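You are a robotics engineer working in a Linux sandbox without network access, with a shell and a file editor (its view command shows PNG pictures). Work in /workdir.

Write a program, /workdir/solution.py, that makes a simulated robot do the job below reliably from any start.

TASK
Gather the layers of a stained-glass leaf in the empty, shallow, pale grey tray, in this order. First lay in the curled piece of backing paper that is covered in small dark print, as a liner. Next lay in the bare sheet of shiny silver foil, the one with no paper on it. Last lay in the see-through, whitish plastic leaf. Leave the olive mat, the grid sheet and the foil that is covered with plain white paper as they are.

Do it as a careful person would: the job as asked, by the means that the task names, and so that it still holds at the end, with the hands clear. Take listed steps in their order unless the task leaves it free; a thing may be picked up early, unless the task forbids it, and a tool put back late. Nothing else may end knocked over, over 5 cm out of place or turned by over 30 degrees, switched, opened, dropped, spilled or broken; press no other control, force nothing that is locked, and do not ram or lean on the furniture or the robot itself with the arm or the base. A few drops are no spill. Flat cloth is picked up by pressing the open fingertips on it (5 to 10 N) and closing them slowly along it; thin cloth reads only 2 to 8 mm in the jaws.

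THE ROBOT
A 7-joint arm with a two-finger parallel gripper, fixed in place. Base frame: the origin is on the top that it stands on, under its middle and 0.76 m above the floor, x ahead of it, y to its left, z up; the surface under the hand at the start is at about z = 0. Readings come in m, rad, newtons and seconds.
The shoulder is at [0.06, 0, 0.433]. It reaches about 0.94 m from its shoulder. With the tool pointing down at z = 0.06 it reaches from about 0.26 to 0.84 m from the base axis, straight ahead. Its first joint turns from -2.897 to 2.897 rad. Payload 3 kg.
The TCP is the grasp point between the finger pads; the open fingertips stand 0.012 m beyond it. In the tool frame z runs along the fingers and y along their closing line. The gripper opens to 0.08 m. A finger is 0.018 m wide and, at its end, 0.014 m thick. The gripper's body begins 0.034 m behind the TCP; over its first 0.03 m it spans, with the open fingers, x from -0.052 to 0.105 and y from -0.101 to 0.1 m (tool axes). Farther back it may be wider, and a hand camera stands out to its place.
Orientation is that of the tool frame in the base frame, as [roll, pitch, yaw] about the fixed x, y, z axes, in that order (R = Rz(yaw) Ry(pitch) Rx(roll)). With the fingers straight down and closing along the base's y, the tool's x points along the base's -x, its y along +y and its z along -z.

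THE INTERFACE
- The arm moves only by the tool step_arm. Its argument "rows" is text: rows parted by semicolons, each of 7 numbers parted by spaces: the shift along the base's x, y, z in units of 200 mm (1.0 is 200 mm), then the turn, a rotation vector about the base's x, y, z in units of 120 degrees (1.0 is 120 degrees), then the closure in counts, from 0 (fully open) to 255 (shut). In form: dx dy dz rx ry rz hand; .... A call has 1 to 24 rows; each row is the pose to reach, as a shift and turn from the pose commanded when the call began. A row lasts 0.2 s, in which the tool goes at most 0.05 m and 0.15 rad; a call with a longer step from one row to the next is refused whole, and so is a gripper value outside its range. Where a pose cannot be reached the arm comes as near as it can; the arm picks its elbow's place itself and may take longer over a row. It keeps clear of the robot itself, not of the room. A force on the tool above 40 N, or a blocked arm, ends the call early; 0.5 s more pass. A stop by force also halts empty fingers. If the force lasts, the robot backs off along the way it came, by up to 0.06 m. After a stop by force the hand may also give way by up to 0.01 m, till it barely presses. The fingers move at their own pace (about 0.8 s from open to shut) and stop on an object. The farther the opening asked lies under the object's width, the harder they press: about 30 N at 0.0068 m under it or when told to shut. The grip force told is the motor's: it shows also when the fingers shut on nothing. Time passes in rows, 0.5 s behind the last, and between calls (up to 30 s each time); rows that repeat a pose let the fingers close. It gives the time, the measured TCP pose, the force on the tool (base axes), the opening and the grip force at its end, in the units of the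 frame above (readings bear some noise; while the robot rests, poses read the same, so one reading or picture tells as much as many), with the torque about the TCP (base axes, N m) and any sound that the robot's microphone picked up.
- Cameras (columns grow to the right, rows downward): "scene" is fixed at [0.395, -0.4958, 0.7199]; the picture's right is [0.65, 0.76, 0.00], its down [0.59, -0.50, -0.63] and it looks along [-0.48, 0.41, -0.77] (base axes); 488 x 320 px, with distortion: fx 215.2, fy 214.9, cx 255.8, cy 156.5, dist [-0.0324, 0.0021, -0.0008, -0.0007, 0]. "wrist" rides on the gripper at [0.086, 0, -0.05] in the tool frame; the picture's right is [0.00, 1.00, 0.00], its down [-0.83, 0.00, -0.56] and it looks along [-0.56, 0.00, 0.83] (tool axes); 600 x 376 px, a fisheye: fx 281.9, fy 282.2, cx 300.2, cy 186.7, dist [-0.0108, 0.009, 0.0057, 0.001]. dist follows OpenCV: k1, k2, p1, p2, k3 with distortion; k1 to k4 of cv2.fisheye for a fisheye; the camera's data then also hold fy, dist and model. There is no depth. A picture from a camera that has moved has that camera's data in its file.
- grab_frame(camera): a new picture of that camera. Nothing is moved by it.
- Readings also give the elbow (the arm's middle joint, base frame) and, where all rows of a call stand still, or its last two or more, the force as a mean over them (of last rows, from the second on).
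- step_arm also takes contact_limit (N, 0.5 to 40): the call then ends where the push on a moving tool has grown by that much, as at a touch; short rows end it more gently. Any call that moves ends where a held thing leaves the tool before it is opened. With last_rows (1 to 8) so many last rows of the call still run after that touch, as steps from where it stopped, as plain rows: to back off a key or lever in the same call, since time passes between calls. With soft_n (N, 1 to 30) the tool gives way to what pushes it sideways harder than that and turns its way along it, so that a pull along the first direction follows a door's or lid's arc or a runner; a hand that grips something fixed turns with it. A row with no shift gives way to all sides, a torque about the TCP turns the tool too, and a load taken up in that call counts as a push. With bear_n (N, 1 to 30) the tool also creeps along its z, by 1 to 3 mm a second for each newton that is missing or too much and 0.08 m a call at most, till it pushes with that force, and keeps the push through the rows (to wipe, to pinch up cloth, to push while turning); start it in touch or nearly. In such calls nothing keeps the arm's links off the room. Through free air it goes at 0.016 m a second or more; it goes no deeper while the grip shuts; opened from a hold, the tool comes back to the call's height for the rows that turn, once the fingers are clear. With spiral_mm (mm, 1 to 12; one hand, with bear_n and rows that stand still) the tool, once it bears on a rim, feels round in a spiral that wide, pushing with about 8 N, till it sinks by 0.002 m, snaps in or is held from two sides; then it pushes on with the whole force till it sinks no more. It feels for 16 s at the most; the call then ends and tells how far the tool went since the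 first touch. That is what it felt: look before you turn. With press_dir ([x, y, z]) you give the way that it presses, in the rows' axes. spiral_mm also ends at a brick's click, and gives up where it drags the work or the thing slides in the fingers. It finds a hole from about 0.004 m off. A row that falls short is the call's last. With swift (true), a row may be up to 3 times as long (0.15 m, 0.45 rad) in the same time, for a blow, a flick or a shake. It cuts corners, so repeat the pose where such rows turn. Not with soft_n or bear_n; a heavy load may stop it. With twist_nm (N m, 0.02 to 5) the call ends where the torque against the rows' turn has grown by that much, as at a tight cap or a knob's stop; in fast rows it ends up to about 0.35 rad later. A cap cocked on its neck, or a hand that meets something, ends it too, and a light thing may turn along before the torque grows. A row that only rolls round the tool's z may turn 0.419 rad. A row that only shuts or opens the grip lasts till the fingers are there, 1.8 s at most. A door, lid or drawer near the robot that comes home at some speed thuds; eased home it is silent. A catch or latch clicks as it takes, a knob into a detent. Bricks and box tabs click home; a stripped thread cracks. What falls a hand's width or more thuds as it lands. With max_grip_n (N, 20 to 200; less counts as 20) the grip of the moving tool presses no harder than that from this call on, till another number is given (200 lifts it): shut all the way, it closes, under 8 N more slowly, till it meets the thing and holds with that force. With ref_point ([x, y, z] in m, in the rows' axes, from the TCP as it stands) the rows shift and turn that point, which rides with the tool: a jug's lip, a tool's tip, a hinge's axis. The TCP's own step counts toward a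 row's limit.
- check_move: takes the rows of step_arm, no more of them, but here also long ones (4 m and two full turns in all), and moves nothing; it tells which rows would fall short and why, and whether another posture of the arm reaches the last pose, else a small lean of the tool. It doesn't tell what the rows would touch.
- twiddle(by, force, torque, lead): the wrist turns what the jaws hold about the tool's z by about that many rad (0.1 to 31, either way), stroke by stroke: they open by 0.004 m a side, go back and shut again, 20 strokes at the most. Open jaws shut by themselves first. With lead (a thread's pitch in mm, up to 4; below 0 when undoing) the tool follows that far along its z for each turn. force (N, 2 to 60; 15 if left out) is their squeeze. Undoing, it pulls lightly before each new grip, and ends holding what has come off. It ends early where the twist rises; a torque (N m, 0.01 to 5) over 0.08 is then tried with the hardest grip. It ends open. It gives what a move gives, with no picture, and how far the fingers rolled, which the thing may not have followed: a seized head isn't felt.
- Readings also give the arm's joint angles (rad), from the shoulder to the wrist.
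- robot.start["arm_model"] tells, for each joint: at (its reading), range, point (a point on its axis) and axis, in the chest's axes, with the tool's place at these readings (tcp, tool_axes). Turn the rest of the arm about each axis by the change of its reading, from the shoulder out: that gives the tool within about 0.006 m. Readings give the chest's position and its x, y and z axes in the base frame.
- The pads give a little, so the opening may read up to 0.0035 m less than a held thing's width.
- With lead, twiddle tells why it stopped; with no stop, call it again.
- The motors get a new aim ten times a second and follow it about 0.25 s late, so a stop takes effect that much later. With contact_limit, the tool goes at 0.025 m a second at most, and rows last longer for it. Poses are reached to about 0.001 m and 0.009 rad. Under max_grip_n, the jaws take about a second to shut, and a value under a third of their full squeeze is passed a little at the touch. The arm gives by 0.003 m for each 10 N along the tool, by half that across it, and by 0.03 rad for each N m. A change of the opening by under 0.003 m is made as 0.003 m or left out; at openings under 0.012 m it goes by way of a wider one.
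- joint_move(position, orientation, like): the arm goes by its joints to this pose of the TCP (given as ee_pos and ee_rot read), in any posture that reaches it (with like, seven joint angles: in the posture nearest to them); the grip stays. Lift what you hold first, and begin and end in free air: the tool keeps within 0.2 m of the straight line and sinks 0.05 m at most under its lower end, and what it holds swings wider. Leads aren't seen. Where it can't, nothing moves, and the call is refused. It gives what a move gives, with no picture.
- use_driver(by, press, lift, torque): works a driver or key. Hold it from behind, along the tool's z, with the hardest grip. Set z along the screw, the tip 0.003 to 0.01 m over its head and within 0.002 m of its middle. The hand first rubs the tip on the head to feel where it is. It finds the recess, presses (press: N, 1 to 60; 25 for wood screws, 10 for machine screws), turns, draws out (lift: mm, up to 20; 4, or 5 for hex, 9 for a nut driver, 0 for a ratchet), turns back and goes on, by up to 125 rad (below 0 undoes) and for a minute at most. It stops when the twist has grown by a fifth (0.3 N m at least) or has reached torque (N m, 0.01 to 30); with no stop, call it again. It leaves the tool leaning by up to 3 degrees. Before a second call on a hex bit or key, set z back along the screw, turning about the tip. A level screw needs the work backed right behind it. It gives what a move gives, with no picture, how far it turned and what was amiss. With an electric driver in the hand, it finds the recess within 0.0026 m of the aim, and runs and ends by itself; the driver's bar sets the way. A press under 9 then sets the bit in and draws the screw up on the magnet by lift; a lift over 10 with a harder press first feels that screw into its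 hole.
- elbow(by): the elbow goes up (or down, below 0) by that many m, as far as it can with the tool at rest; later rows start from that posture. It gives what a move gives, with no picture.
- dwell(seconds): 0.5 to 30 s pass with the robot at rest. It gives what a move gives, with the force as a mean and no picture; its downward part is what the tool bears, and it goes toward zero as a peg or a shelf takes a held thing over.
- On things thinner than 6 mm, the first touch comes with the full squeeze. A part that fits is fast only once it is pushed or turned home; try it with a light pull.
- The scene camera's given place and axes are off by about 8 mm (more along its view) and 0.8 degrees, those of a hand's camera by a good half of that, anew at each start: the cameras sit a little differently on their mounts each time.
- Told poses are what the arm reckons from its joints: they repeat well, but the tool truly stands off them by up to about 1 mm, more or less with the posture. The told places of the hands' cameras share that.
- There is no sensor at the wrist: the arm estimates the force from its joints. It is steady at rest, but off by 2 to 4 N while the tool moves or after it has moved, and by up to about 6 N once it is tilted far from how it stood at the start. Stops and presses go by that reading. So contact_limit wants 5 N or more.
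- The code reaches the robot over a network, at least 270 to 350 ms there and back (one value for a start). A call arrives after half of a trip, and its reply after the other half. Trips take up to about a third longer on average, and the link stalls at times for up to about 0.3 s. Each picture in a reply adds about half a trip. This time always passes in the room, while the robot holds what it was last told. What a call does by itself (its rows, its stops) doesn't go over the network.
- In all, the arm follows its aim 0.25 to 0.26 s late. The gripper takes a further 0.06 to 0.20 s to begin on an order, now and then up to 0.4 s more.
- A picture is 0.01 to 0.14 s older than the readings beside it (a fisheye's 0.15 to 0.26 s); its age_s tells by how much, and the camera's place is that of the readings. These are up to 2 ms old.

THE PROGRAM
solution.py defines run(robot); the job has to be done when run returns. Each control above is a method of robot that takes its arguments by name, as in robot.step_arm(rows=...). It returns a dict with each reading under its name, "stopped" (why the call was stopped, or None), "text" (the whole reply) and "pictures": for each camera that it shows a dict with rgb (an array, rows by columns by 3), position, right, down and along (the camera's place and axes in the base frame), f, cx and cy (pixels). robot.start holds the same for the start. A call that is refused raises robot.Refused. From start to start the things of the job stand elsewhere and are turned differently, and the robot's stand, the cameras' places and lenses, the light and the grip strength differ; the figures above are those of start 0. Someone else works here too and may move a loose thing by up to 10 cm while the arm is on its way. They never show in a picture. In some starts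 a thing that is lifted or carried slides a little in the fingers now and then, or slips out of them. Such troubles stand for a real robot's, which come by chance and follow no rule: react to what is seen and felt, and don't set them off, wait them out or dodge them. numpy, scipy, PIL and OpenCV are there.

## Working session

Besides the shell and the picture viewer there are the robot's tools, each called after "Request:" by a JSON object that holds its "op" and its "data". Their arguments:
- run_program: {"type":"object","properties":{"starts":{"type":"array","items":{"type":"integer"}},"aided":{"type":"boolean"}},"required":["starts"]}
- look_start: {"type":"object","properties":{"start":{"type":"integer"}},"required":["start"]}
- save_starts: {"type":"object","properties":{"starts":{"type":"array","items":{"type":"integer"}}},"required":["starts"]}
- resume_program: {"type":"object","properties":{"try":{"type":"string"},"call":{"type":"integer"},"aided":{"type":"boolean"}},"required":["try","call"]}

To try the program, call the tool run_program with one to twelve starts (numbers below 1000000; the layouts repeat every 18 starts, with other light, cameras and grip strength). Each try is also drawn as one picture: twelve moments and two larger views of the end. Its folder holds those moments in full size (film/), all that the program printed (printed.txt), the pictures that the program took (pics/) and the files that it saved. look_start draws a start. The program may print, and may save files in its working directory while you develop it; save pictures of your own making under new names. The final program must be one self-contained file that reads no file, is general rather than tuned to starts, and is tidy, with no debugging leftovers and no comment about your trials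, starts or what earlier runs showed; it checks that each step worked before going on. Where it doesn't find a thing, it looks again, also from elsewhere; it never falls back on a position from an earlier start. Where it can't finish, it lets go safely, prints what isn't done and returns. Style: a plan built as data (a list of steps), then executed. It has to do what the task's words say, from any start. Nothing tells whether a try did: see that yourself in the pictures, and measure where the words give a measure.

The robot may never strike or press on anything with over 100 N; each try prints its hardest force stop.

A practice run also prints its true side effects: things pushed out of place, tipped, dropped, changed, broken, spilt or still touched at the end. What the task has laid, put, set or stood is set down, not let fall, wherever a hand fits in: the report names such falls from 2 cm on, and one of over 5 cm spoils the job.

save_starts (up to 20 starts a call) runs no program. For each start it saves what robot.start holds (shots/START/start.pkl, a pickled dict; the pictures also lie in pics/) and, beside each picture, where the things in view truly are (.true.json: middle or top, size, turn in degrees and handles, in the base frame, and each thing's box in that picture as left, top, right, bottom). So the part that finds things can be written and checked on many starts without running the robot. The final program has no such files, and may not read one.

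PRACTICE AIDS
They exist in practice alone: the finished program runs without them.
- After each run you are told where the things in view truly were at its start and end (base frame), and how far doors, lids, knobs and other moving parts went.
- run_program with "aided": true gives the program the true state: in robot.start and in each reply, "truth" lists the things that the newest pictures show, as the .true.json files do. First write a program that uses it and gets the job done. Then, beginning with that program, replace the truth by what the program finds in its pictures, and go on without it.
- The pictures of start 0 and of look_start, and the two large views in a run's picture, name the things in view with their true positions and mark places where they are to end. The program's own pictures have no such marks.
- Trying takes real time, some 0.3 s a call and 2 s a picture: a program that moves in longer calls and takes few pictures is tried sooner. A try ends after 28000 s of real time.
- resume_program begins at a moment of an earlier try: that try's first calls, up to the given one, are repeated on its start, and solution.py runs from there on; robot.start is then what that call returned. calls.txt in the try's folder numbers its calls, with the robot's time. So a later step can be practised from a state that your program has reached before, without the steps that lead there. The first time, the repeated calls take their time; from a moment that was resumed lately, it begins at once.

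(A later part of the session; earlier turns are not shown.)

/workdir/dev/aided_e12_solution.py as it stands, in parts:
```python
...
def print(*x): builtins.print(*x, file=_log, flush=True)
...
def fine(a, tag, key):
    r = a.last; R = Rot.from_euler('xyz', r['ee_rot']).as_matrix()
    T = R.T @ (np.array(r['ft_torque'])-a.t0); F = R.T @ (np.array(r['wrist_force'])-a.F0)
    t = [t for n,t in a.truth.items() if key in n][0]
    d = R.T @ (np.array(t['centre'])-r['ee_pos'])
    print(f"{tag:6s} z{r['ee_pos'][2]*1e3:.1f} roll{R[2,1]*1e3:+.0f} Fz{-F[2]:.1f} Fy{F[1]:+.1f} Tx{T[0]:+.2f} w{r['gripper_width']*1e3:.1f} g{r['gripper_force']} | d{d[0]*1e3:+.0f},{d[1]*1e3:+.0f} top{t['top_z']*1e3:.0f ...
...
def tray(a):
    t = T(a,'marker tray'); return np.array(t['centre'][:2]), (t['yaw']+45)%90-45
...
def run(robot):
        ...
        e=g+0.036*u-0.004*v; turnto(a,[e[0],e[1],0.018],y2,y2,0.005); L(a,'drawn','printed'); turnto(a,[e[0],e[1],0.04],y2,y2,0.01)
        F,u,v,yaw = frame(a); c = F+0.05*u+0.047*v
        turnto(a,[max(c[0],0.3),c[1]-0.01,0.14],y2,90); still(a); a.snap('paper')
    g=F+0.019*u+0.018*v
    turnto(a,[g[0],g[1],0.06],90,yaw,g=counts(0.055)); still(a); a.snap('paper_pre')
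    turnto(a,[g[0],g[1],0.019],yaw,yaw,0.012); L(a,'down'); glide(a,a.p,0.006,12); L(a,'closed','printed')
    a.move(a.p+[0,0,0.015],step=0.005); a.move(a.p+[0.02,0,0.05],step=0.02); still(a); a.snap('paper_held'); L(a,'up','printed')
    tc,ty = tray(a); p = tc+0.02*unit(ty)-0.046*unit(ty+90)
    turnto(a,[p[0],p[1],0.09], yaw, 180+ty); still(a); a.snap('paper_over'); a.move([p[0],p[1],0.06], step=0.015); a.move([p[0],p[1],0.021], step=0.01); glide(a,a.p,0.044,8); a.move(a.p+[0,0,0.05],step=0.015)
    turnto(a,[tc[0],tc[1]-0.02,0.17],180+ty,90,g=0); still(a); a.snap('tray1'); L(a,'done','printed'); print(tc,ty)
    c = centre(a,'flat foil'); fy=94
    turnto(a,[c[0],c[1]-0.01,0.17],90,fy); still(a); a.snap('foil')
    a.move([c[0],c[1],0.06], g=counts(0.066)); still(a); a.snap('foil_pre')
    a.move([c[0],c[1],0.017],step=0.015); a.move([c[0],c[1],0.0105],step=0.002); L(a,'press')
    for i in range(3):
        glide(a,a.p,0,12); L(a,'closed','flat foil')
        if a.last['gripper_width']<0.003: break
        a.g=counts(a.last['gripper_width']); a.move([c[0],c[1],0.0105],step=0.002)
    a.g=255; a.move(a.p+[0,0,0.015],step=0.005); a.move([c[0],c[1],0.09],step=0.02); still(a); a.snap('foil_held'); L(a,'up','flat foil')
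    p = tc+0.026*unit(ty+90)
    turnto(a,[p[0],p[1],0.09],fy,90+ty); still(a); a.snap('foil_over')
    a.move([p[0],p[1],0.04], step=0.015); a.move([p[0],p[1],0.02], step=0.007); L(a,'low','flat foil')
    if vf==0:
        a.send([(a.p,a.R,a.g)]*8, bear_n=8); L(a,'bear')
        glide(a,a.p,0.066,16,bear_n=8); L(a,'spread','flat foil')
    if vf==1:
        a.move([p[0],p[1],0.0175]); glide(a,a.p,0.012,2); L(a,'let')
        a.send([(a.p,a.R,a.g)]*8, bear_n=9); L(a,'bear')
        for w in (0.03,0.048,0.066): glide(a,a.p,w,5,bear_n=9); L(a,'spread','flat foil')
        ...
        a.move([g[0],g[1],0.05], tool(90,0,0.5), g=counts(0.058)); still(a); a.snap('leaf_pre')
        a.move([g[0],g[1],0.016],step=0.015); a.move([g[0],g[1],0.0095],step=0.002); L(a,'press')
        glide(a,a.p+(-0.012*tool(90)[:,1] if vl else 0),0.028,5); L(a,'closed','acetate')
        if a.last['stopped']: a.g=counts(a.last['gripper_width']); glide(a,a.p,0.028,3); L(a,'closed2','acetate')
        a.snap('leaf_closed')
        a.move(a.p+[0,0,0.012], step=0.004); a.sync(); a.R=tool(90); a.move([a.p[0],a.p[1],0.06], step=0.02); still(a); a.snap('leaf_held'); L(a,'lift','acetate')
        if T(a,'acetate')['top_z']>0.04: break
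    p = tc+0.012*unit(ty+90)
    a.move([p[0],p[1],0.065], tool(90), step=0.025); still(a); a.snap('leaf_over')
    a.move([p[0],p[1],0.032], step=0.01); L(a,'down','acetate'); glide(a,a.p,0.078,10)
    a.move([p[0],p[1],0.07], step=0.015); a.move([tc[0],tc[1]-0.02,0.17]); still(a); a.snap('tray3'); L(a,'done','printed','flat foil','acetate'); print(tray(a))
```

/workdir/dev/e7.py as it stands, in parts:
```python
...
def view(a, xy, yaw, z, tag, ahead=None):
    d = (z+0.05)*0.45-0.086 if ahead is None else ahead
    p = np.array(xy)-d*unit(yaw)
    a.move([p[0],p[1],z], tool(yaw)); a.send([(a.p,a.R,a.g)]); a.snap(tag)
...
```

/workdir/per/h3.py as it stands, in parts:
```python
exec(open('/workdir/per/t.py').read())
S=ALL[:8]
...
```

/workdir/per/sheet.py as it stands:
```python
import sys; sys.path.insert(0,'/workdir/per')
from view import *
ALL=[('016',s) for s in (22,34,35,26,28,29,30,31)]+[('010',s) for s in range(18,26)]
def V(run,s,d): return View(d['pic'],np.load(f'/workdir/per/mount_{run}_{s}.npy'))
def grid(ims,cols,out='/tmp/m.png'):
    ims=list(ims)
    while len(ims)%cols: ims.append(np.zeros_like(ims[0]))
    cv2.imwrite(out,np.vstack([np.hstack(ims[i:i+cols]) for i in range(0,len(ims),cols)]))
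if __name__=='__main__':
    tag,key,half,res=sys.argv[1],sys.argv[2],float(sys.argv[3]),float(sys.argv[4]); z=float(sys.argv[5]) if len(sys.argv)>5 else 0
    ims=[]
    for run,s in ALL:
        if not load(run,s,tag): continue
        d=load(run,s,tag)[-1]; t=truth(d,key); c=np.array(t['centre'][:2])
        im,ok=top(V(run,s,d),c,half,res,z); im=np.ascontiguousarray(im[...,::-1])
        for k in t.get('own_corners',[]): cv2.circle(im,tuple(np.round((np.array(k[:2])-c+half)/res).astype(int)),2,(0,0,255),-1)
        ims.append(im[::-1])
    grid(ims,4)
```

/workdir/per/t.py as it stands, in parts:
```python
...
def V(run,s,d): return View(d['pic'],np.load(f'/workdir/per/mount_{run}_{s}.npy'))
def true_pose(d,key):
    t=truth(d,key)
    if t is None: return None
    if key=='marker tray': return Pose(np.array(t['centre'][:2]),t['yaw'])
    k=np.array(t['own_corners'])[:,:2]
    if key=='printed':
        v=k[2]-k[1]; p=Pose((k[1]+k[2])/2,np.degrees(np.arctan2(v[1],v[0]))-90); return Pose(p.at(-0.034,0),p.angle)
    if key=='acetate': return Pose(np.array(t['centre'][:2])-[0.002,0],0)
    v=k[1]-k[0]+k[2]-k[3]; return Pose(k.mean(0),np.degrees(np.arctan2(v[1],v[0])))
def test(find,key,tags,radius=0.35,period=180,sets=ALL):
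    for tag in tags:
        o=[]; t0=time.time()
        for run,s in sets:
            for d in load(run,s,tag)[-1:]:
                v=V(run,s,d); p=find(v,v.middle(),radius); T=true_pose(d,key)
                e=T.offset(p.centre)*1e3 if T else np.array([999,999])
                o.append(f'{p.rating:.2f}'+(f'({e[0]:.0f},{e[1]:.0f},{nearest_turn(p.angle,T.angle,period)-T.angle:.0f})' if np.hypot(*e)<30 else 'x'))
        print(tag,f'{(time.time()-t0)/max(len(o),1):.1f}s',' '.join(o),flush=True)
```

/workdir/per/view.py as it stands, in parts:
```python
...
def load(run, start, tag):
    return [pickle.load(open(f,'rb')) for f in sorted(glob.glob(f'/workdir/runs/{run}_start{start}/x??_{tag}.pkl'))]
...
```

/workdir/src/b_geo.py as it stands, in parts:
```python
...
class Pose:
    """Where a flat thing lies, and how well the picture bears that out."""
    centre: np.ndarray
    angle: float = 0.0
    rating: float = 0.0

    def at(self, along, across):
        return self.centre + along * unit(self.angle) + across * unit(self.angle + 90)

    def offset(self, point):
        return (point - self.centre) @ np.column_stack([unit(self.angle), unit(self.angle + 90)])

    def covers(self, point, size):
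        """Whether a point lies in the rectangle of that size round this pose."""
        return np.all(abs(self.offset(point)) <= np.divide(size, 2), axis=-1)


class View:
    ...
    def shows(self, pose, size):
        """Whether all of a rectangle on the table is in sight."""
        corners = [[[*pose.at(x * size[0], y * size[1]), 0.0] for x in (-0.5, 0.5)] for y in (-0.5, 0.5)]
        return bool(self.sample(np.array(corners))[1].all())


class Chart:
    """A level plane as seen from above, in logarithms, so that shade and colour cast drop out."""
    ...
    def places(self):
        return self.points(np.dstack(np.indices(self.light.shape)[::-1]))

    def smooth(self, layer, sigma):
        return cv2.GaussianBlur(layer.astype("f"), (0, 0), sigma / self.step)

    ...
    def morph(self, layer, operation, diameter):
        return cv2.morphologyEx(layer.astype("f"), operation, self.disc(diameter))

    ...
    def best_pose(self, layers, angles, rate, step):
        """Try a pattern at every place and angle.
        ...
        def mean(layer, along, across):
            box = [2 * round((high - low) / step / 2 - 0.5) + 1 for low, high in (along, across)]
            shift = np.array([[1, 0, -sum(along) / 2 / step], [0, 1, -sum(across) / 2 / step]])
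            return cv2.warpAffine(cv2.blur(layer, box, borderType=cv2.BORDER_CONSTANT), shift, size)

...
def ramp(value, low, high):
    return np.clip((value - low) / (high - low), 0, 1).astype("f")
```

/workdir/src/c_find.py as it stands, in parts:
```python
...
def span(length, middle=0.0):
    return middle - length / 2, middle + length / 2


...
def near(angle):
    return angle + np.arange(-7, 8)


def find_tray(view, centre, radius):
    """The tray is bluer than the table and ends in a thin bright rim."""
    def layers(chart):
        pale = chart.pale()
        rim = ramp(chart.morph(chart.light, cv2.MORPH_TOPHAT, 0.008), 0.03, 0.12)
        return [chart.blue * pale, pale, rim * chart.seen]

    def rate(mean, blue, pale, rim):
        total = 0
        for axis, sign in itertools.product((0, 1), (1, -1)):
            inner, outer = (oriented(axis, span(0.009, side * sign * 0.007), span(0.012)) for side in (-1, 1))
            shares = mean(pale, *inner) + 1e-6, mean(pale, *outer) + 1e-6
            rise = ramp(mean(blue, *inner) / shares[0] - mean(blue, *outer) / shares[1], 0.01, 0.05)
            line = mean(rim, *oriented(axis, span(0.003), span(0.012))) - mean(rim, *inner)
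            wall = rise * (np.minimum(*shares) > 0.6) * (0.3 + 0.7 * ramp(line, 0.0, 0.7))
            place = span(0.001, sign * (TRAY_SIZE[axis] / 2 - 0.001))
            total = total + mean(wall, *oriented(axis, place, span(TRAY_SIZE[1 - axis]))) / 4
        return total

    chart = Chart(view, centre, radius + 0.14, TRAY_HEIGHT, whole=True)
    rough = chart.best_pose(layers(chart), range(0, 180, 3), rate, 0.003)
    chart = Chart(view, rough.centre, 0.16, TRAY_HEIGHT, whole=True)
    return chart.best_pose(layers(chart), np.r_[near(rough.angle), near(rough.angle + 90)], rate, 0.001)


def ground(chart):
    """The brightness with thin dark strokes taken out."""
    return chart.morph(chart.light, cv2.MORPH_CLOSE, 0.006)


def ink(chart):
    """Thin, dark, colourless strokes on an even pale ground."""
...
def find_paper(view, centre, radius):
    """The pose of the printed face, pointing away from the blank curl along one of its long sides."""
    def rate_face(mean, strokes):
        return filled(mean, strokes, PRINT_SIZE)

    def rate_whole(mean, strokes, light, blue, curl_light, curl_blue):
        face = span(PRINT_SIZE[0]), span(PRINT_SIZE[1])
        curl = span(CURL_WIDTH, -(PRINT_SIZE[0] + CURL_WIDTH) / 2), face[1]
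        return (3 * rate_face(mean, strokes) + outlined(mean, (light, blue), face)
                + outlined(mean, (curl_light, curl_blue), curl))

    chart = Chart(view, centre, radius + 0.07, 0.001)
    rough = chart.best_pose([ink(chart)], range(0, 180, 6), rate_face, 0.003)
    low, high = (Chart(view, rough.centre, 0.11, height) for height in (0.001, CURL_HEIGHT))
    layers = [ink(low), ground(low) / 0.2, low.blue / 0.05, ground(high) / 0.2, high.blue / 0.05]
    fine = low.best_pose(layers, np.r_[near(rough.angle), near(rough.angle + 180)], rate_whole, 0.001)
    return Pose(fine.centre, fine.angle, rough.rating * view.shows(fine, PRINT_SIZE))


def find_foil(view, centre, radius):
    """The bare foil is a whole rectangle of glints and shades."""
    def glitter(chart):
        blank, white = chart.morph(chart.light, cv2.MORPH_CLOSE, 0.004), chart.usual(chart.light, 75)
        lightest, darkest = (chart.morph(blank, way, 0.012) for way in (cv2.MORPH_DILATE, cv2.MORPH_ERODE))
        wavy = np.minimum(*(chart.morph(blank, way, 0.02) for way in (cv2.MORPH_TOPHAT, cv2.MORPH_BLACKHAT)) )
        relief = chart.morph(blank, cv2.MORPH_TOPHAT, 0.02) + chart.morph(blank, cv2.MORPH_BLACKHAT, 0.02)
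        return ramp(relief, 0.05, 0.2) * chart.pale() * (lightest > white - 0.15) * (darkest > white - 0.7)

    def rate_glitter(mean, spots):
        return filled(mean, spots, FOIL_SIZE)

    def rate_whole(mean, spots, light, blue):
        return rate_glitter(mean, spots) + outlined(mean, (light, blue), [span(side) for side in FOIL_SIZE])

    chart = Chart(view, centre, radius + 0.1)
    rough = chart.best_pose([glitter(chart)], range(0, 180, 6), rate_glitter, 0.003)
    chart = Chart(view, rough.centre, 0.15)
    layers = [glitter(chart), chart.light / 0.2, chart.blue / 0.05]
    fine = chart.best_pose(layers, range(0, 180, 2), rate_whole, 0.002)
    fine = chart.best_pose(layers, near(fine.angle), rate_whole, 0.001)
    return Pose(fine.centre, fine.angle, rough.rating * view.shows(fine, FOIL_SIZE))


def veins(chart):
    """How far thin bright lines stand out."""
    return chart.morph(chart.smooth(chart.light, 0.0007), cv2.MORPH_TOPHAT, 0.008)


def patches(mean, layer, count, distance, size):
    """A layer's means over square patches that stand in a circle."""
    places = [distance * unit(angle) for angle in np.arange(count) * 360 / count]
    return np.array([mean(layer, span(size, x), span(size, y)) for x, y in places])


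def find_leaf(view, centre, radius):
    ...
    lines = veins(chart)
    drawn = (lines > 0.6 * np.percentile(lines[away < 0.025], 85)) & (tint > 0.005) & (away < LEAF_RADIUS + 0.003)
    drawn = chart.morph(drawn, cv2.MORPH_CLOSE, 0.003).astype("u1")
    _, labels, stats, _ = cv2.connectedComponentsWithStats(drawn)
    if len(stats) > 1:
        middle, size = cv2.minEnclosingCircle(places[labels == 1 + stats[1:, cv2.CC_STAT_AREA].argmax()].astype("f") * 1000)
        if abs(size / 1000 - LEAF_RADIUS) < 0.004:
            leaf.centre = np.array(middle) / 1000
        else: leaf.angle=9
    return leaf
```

View /tmp/m.png

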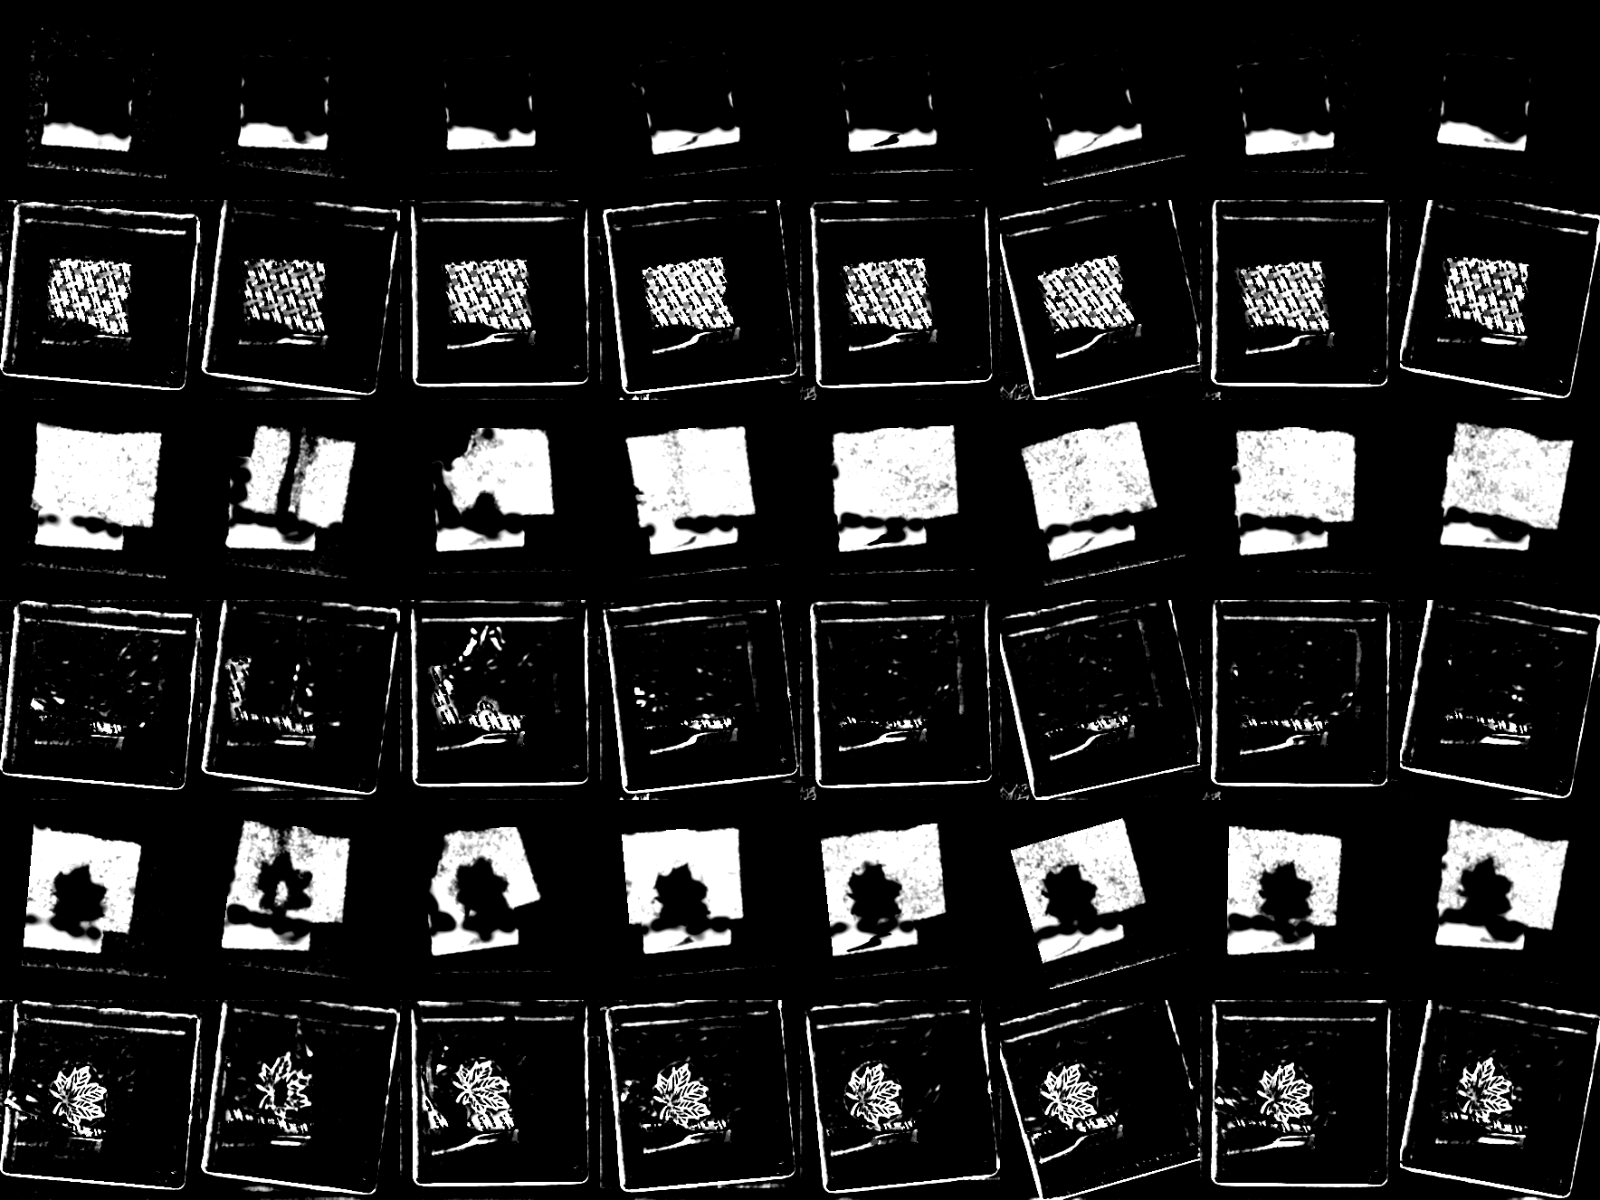

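```bash
cd /workdir; python - <<'E'
import re
p='src/c_find.py'; s=open(p).read()
s=s.replace("""        wavy = np.minimum(*(chart.morph(blank, way, 0.02) for way in (cv2.MORPH_TOPHAT, cv2.MORPH_BLACKHAT)) )\n""","")
s=s.replace("""        else: leaf.angle=9\n    return leaf\n""","""    return leaf.rated(1 / 0.75)\n""")
s=s.replace("""    return chart.best_pose(layers(chart), np.r_[near(rough.angle), near(rough.angle + 90)], rate, 0.001)\n""",
"""    fine = chart.best_pose(layers(chart), np.r_[near(rough.angle), near(rough.angle + 90)], rate, 0.001)
    return fine.rated(1 / 0.3)\n""")
s=s.replace("""    return Pose(fine.centre, fine.angle, rough.rating * view.shows(fine, PRINT_SIZE))\n""",
"""    one_sheet = ramp(ground(low)[fine.covers(low.places(), (0.05, 0.05))].std(), 0.1, 0.07)
    return Pose(fine.centre, fine.angle, rough.rating / 0.1 * one_sheet * view.shows(fine, PRINT_SIZE))\n""")
s=s.replace("rough.rating * view.shows(fine, FOIL_SIZE)","rough.rating / 0.26 * view.shows(fine, FOIL_SIZE)")
s=s.rstrip('\n')+'''


def find_foil_in_tray(view, tray):
    """Against the tray's floor, the foil is a plain grey patch. Its rating is the share of it that shows."""
    def rate(mean, plain):
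        return mean(plain, *(span(side) for side in FOIL_SIZE))

    chart = Chart(view, tray.centre, 0.13, 0.005)
    floor = tray.covers(chart.places(), np.subtract(TRAY_INSIDE, 0.01))
    grey = ramp(np.percentile(chart.blue[floor], 85) - chart.blue, 0.012, 0.03) * floor
    plain = grey * ramp(chart.smooth(ink(chart), 0.004), 0.1, 0.03)
    return chart.best_pose([plain], tray.angle + np.arange(0, 180, 5), rate, 0.002)


def find_leaf_in_tray(view, tray):
    """On the foil, the leaf is a round patch of bright veins."""
    def rate(mean, lines):
        return patches(mean, lines, 4, 0.012, 0.02).min(0) - patches(mean, lines, 12, 0.04, 0.01).mean(0)

    chart = Chart(view, tray.centre, 0.13, 0.008)
    lines = ramp(veins(chart), 0.03, 0.1) * tray.covers(chart.places(), np.subtract(TRAY_INSIDE, 0.01))
    return chart.best_pose([lines], [0], rate, 0.002).rated(1 / 0.15)


'''
open(p,'w').write(s)
p='src/b_geo.py'; s=open(p).read()
s=s.replace('''    """Where a flat thing lies, and how well the picture bears that out."""''','''    """Where a flat thing lies, and how well the picture bears that out: from 1 on, it is believed."""''')
s=s.replace('''    def offset(self, point):''','''    def rated(self, factor):
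        return Pose(self.centre, self.angle, self.rating * factor)

    def offset(self, point):''')
open(p,'w').write(s)
E
cat > src/a_head.py <<'E'
"""Lay the printed backing paper, the bare foil and the clear leaf into the tray, in that order.

Everything is found in pictures of the wrist camera, redrawn as charts seen from straight above.
Lengths are in metres and angles in degrees. The hand always points down; its yaw is the direction
in which its camera looks, and its jaws close across that direction.
"""
import itertools
from collections import Counter, namedtuple
from dataclasses import dataclass

import cv2
import numpy as np
from scipy.optimize import least_squares
from scipy.spatial.transform import Rotation

# The things.
TRAY_SIZE, TRAY_INSIDE, TRAY_HEIGHT = (0.19, 0.18), (0.176, 0.176), 0.022
PRINT_SIZE, CURL_WIDTH, CURL_HEIGHT = (0.068, 0.094), 0.033, 0.009
FOIL_SIZE = (0.14, 0.10)
LEAF_RADIUS = 0.033

# The robot.
OPEN = 0.08
FINGERTIP = 0.012                     # how far the fingertips stand below the TCP
SHOULDER = np.array([0.06, 0.0])
REACH = (0.27, 0.7)                   # from the shoulder's axis, with the hand raised to look
AHEAD = 90.0                          # the yaw that looks across the table

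# Where the hand goes to look over the table, with its yaw.
SURVEY_HEIGHT, TRAY_VIEW_HEIGHT = 0.27, 0.17
LOOKOUTS = [((0.20, 0.42), 90), ((0.36, 0.22), 150), ((0.42, 0.10), 90), ((0.45, 0.15), 20),
            ((0.55, 0.00), 90), ((0.50, 0.32), 70), ((0.28, 0.40), 130), ((0.05, 0.38), 90)]

RETRIES = 5                           # for each thing


E
cat > per/h4.py <<'E'
exec(open('/workdir/per/t.py').read())
S=ALL[:8]
for tag in ('tray1','tray2','tray3'):
  for f,key in ((find_foil_in_tray,'flat foil'),(find_leaf_in_tray,'acetate'),(lambda v,t:find_paper(v,t.centre,0.05),'printed')):
    o=[]
    for run,s in S:
      d=load(run,s,tag)[-1]; v=V(run,s,d); T=true_pose(d,'marker tray'); p=f(v,T); t=true_pose(d,key)
      o.append(f'{p.rating:.2f}'+(str(np.round((p.centre-t.centre)*1e3).astype(int)).replace(' ',',') if t and np.linalg.norm(p.centre-t.centre)<0.05 else 'x'))
    print(tag,key,*o)
test(find_paper,'printed',['s1','s2','s3','s4','paper','foil','leaf'],period=360)
E
python per/h4.py
```

```text
tray1 flat foil 0.17x 0.17x 0.14x 0.15x 0.15x 0.18x 0.17x 0.14x
tray1 acetate 2.97x 2.08x 2.89x 2.88x 2.74x 3.03x 2.53x 2.76x
tray1 printed 1.88[-1,-3] 1.61[-1,,0] 1.84[1,0] 1.77[1,0] 1.75[1,1] 1.78[1,1] 1.83[0,0] 1.88[0,0]
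tray2 flat foil 0.95[-3,,1] 0.65[,-7,-18] 0.68[-7,-6] 0.90[-1,,3] 0.93[2,4] 0.89[0,5] 0.90[-1,,2] 0.88[0,1]
tray2 acetate 1.09x 1.66x 2.52x 1.23x 1.44x 0.91x 1.25x 2.07x
tray2 printed 0.00x 0.00x 0.00x 0.00x 0.00x 0.00x 0.00x 0.00x
tray3 flat foil 0.64[,6,-2] 0.61[2,2] 0.53[,-8,-10] 0.72[1,5] 0.71[5,4] 0.68[2,5] 0.66[1,3] 0.71[-1,,3]
tray3 acetate 3.13[5,5] 2.12[13,10] 3.15[,10,-24] 3.09[6,8] 3.10[7,7] 3.50[-4,,5] 2.80[8,7] 2.35[10,,9]
tray3 printed 0.00[,,6,-21] 0.68x 1.01[21,-7] 1.30x 0.26[,16,-14] 0.00[,17,-10] 1.29x 1.03x
s1 0.4s 0.41x 0.16x 0.00x 0.00x 0.06x 0.00x 0.00x 0.29x 0.22x 0.00x 0.00x 0.00x 0.37x 0.32x 0.29x 0.00x
s2 0.4s 2.19(-2,-2,-1) 1.48(-1,-1,-1) 2.19(-3,0,-1) 2.43(-2,0,-1) 2.31(0,0,-1) 2.34(-1,1,-1) 1.96(-1,-0,-1) 2.02(-2,-0,-1) 2.10(-2,-1,-1) 2.28(-4,-1,-1) 1.85(-2,0,-1) 2.17(-3,-1,-1) 2.24(-2,-1,-1) 2.36(-2,2,-1) 2.27(-1,1,-1) 2.02(-2,-1,-1)
s3 0.4s 2.20(-3,-2,-1) 1.44(-2,-0,-1) 1.99(-2,0,-1) 2.30(-1,-0,-1) 2.14(-0,0,-1) 2.15(-1,-0,-1) 1.87(-1,-1,-1) 2.00(-2,-1,-1) 1.82(-1,-0,-1) 2.43(-4,-1,-1) 1.63(-2,0,-1) 2.06(-2,-1,-1) 2.13(-3,-2,-1) 2.19(-1,2,-1) 2.20(-0,-0,-1) 1.86(-2,-1,-1)
s4 0.4s 0.00x 0.00x 0.00x 0.00x 0.00x 0.00x 0.00x 0.00x 0.00x 0.00x 0.00x 0.00x 0.00x 0.00x 0.00x 0.00x
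paper 0.4s 2.07(-3,-2,0) 1.82(-2,0,-0) 2.47(-2,0,-1) 2.35(-1,-1,-1) 2.47(0,0,-1) 2.46(-0,1,-1) 2.35(-0,-0,-1) 2.40(-1,-1,-1) 2.38(-0,-1,-1) 2.40(-3,-1,-1) 2.32(-2,-0,0) 2.47(-1,-1,-1) 2.44(-2,-2,-1) 2.39(-1,1,-1) 2.39(-0,0,-1) 2.45(-1,-2,-1)
foil 0.4s 0.00x 0.22x 0.41x 0.00x 1.08x 0.00x 0.47x 0.22x 0.00x 0.18x 1.23x 0.13x 2.03(-0,-2,-1) 1.27x 1.14x 1.06x
leaf 0.4s 0.00x 0.00x 0.00x 0.00x 0.44x 0.00x 0.00x 0.08x 0.43x 0.00x 0.00x 0.00x 0.00x 0.00x 0.00x
```

```bash
cd /workdir; python - <<'E'
p='src/c_find.py'; s=open(p).read()
s=s.replace("ramp(ground(low)[fine.covers(low.places(), (0.05, 0.05))].std(), 0.1, 0.07)","ramp(ground(low)[fine.covers(low.places(), (0.05, 0.06))].std(), 0.08, 0.055)")
s=s.replace("rough.rating / 0.1 * one_sheet","rough.rating / 0.12 * one_sheet")
i=s.index('def find_leaf_in_tray')
s=s[:i]+'''def find_leaf_in_tray(view, tray, earlier_view, earlier_tray):
    """On the foil, the leaf is a round patch of bright veins that were not there before."""
    def rate(mean, lines):
        return patches(mean, lines, 4, 0.012, 0.02).mean(0) - patches(mean, lines, 12, 0.04, 0.01).mean(0)

    chart, earlier = Chart(view, tray.centre, 0.13, 0.008), Chart(earlier_view, earlier_tray.centre, 0.13, 0.008)
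    known = chart.morph(chart.smooth(ramp(veins(earlier), 0.03, 0.1), 0.002) > 0.3, cv2.MORPH_DILATE, 0.016)
    lines = ramp(veins(chart), 0.03, 0.1) * (1 - known) * tray.covers(chart.places(), np.subtract(TRAY_INSIDE, 0.01))
    return chart.best_pose([lines], [0], rate, 0.002).rated(1 / 0.15)


'''
open(p,'w').write(s)
E
cat > per/h4.py <<'E'
exec(open('/workdir/per/t.py').read())
S=ALL[:8]
for tag in ('tray2','tray3'):
    o=[]
    for run,s in S:
      d=load(run,s,tag)[-1]; v=V(run,s,d); T=true_pose(d,'marker tray'); d0=load(run,s,'tray2')[-1]; T0=true_pose(d0,'marker tray')
      if tag=='tray2': T0.centre=T0.centre+[0.006,0.006]
      p=find_leaf_in_tray(v,T,V(run,s,d0),T0); t=true_pose(d,'acetate')
      o.append(f'{p.rating:.2f}'+(str(np.round((p.centre-t.centre)*1e3).astype(int)).replace(' ',',') if t and np.linalg.norm(p.centre-t.centre)<0.05 else 'x'))
    print(tag,*o)
test(find_paper,'printed',['s1','s2','s3','paper','foil','tray1'],period=360)
test(find_foil,'flat foil',['s1','s2','s3','s4','paper','foil'])
test(find_leaf,'acetate',['s1','s2','s3','s4','leaf'])
test(find_tray,'marker tray',['s1','s2','s3','s4','tray1','paper_over','foil_over','leaf_over'])
E
python per/h4.py
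```

```text
tray2 0.17x 0.16x 0.10x 0.19x 0.23x 0.17x 0.25x 0.11x
tray3 3.60[7,5] 2.18[-15,,,8] 3.14[2,6] 3.83[2,6] 3.64[5,5] 3.98[-4,,5] 3.56[4,5] 3.27[4,7]
s1 0.4s 0.34x 0.00x 0.00x 0.00x 0.00x 0.00x 0.00x 0.24x 0.18x 0.00x 0.00x 0.00x 0.09x 0.19x 0.00x 0.00x
s2 0.4s 1.82(-2,-2,-1) 1.24(-1,-1,-1) 1.82(-3,0,-1) 2.02(-2,0,-1) 1.93(0,0,-1) 1.95(-1,1,-1) 1.63(-1,-0,-1) 1.68(-2,-0,-1) 1.75(-2,-1,-1) 1.90(-4,-1,-1) 1.54(-2,0,-1) 1.81(-3,-1,-1) 1.87(-2,-1,-1) 1.97(-2,2,-1) 1.89(-1,1,-1) 1.69(-2,-1,-1)
s3 0.4s 1.83(-3,-2,-1) 1.20(-2,-0,-1) 1.66(-2,0,-1) 1.91(-1,-0,-1) 1.78(-0,0,-1) 1.79(-1,-0,-1) 1.56(-1,-1,-1) 1.67(-2,-1,-1) 1.52(-1,-0,-1) 2.02(-4,-1,-1) 1.36(-2,0,-1) 1.72(-2,-1,-1) 1.78(-3,-2,-1) 1.83(-1,2,-1) 1.84(-0,-0,-1) 1.55(-2,-1,-1)
paper 0.4s 1.73(-3,-2,0) 1.52(-2,0,-0) 2.06(-2,0,-1) 1.96(-1,-1,-1) 2.06(0,0,-1) 2.05(-0,1,-1) 1.96(-0,-0,-1) 2.00(-1,-1,-1) 1.99(-0,-1,-1) 2.00(-3,-1,-1) 1.93(-2,-0,0) 2.06(-1,-1,-1) 2.04(-2,-2,-1) 1.99(-1,1,-1) 2.00(-0,0,-1) 2.04(-1,-2,-1)
foil 0.4s 0.00x 0.00x 0.00x 0.00x 0.47x 0.00x 0.00x 0.00x 0.00x 0.00x 0.30x 0.00x 1.69(-0,-2,-1) 0.30x 0.95x 0.89x
tray1 0.4s 1.51(-3,0,-1) 1.33(0,1,-0) 1.58(0,0,1) 1.48(0,-1,-2) 1.47(2,-2,1) 1.45(2,-1,0) 1.51(0,-0,1) 1.46(-0,-0,-0) 1.49(1,0,0) 1.39(-1,1,1) 1.39(0,0,0) 1.64(-0,-0,-0) 0.00x 1.51(2,-0,0) 1.36(1,-1,0) 1.52(-1,-0,0)
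s1 0.6s 0.00x 0.57x 0.49x 0.48x 0.00x 0.61x 0.64x 0.40x 0.54x 0.44x 0.45x 0.53x 0.00x 0.48x 0.00x 0.41x
s2 0.7s 0.73x 0.89x 0.55x 0.58x 0.59x 0.58x 0.70x 0.60x 0.68x 0.50x 0.75x 0.74x 0.67x 0.50x 0.64x 0.63x
s3 0.7s 1.95(-1,-2,-0) 1.96(0,-0,-0) 1.61(-0,1,1) 1.71(1,1,-0) 1.12(2,0,-0) 1.65(1,1,-0) 1.39(1,-1,-0) 1.90(0,-0,1) 1.82(0,-0,-0) 0.71x 1.44(-1,0,-0) 1.45(-0,0,-0) 1.92(-2,-1,-0) 1.75(0,1,-0) 1.37(0,0,-0) 1.53(0,-1,-0)
s4 0.6s 2.90(-1,-2,-0) 2.41(1,-0,-1) 2.40(-1,1,-0) 2.65(2,1,-0) 2.70(3,-0,-0) 2.72(1,0,-0) 2.80(2,-1,-0) 2.23(1,-1,-0) 2.70(2,-1,-0) 2.41(-1,-1,-0) 2.71(0,1,-0) 2.61(1,0,-0) 2.93(-1,-2,-0) 2.82(2,1,-0) 2.66(2,0,-0) 2.66(1,-2,-0)
paper 0.6s 0.00(-2,-1,-0) 0.00(-2,-0,-0) 0.00(-2,1,-0) 0.00(-1,1,-0) 0.00(1,0,-0) 0.00(-0,1,-0) 0.00(-1,0,-0) 0.00(-0,-0,-0) 0.00x 0.00x 0.00x 0.00x 0.00x 0.00x 0.00x 0.00x
foil 0.6s 2.42(-2,-2,-0) 2.39(0,-1,-0) 2.26(-0,-0,-0) 2.45(1,-0,-0) 1.79(2,-0,-0) 2.48(0,1,-0) 2.39(1,-0,-0) 2.22(1,-0,-0) 2.50(1,1,-0) 2.27(-1,-1,-0) 2.57(-0,1,-0) 2.28(-0,-0,-0) 0.00(1,-2,-0) 2.23(1,1,-0) 1.88(0,1,-0) 1.69(-0,-1,-0)
s1 0.1s 1.33(2,-3,0) 1.33(2,0,0) 1.33(2,-1,0) 1.33(4,-1,0) 1.33(4,-0,0) 1.33(2,0,0) 1.33(3,-0,0) 1.33(7,-2,0) 1.33(6,-1,0) 1.33(2,-1,0) 1.33(3,-1,0) 1.33(4,-3,0) 1.33(2,-3,0) 1.33(3,0,0) 1.33(3,-3,0) 1.33(3,-1,0)
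s2 0.1s 0.36x 0.22x 1.33(9,-2,0) 0.43(8,-6,0) 0.22(4,-4,0) 0.08x 0.05x 1.33(5,-1,0) 0.33(2,-1,0) 1.33(3,-3,0) 0.04x 0.64(6,-3,0) 0.33x 1.01(2,2,0) 0.05x 0.22(1,-3,0)
s3 0.1s 0.28(1,-5,0) 1.06(1,-1,0) 1.33(1,-2,0) 0.89(3,-0,0) 0.89(3,1,0) 0.81(1,-3,0) 0.10x 1.30(2,-2,0) 0.63(2,-1,0) 1.33(7,-7,0) 0.23x 0.36(13,4,0) 0.43(1,-4,0) 0.89(1,-1,0) 0.09x 0.43(5,-9,0)
s4 0.1s 0.04x 0.07x 0.14x 0.12x 0.10x 0.13x 0.34x 0.14x 0.16x 0.13x 0.48x 0.05x 0.04x 0.12x 0.25x 0.16x
leaf 0.1s 1.33(1,-4,0) 1.33(2,-1,0) 1.33(3,-1,0) 1.33(3,-0,0) 1.33(4,-0,0) 1.33(3,0,0) 1.33(3,-1,0) 1.33(3,-1,0) 1.33(3,-1,0) 1.33(2,-1,0) 1.33(2,-1,0) 1.33(1,-2,0) 1.33(3,0,0) 1.33(3,-0,0) 1.33(3,-2,0)
s1 1.0s 2.07(-1,6,0) 2.46(-1,-1,0) 1.88(2,0,0) 2.28(-2,-1,0) 2.11(1,2,0) 1.93(-1,-1,0) 2.22(2,1,1) 2.39(-2,-2,-1) 2.10(-2,2,-1) 2.29(-3,1,0) 1.74(-0,2,0) 1.98(0,3,-1) 2.05(-1,6,0) 2.51(-1,0,0) 2.21(2,-1,0) 2.29(1,-4,0)
s2 1.0s 0.98(-2,16,1) 0.91(-6,-2,0) 1.26(0,-1,0) 1.32(-14,-2,0) 1.48(2,3,0) 1.62(-14,-3,0) 1.27(0,2,0) 1.09(-0,-3,-1) 1.18(-3,9,-1) 1.28(-13,-1,-1) 1.25(-1,17,0) 1.32(-1,2,-1) 0.95(-2,17,1) 1.32(-3,-2,0) 1.63(1,-1,0) 1.25(2,-15,-1)
s3 1.0s 0.47x 0.62(-20,-2,0) 0.74x 1.04(-1,-1,0) 0.89(0,3,0) 0.68(-1,-2,1) 0.81(-4,-3,-90) 0.70(-1,-3,0) 0.73(-3,0,0) 1.16(-5,-1,0) 0.55(0,-3,-1) 0.98(-1,3,0) 0.47x 0.81(-3,-2,0) 0.78(1,-0,0) 0.92(2,-2,0)
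s4 1.0s 0.37x 0.73(-20,2,89) 0.87(1,-1,0) 0.71x 0.90(0,1,0) 0.79(-22,4,90) 0.89(2,-0,1) 0.91(-2,-2,0) 0.83(-2,3,0) 0.80(-27,7,90) 0.81(1,19,0) 0.86(-4,12,-90) 0.39x 0.85(-2,-1,0) 0.84(5,-11,90) 0.74(2,-21,-1)
tray1 1.0s 1.96(-1,4,0) 2.30(-2,-0,0) 2.12(1,1,0) 1.96(-2,-2,0) 2.28(1,2,0) 1.94(-1,-0,0) 2.30(1,1,1) 2.43(-2,-1,0) 2.22(-1,1,-1) 2.10(-2,-0,0) 1.87(-0,1,0) 1.98(-0,3,0) 1.41(-2,5,0) 2.52(0,-0,0) 2.09(1,-1,0) 2.21(1,-3,0)
paper_over 1.2s 1.41(-0,4,-1) 1.86(-0,-0,-1) 1.25(0,-1,-1) 1.35(-2,0,0) 1.38(1,2,0) 1.23(-1,0,0) 1.43(2,1,0) 1.77(-1,-1,-1) 1.42(-1,1,-1) 1.57(-2,-0,-1) 1.24(1,2,-1) 1.32(1,2,-1) 0.95(-2,4,0) 1.48(-1,-0,0) 1.37(2,-1,0) 1.47(1,-2,-1)
foil_over 1.2s 1.30(-0,4,0) 1.35(-3,-1,0) 1.31(3,0,0) 1.12(-3,-1,1) 1.33(2,2,0) 1.34(-1,-1,0) 1.56(2,1,1) 1.45(-2,-1,0) 1.45(-1,2,0) 1.13(-3,0,0) 1.58(0,-1,0) 1.26(1,3,0) 1.65(-1,-1,0) 1.73(1,-1,0) 1.36(1,-4,0)
leaf_over 1.1s 0.96(-0,5,1) 1.20(0,-0,0) 1.18(2,-0,0) 0.86(-2,-1,1) 1.03(-6,2,1) 1.15(0,-1,1) 1.11(3,0,1) 1.39(0,-1,0) 1.07(-1,1,1) 0.85(4,-0,0) 1.35(-0,-0,0) 0.91(0,2,1) 1.40(-0,-0,0) 1.31(1,-0,0) 0.88(1,-3,0)
```

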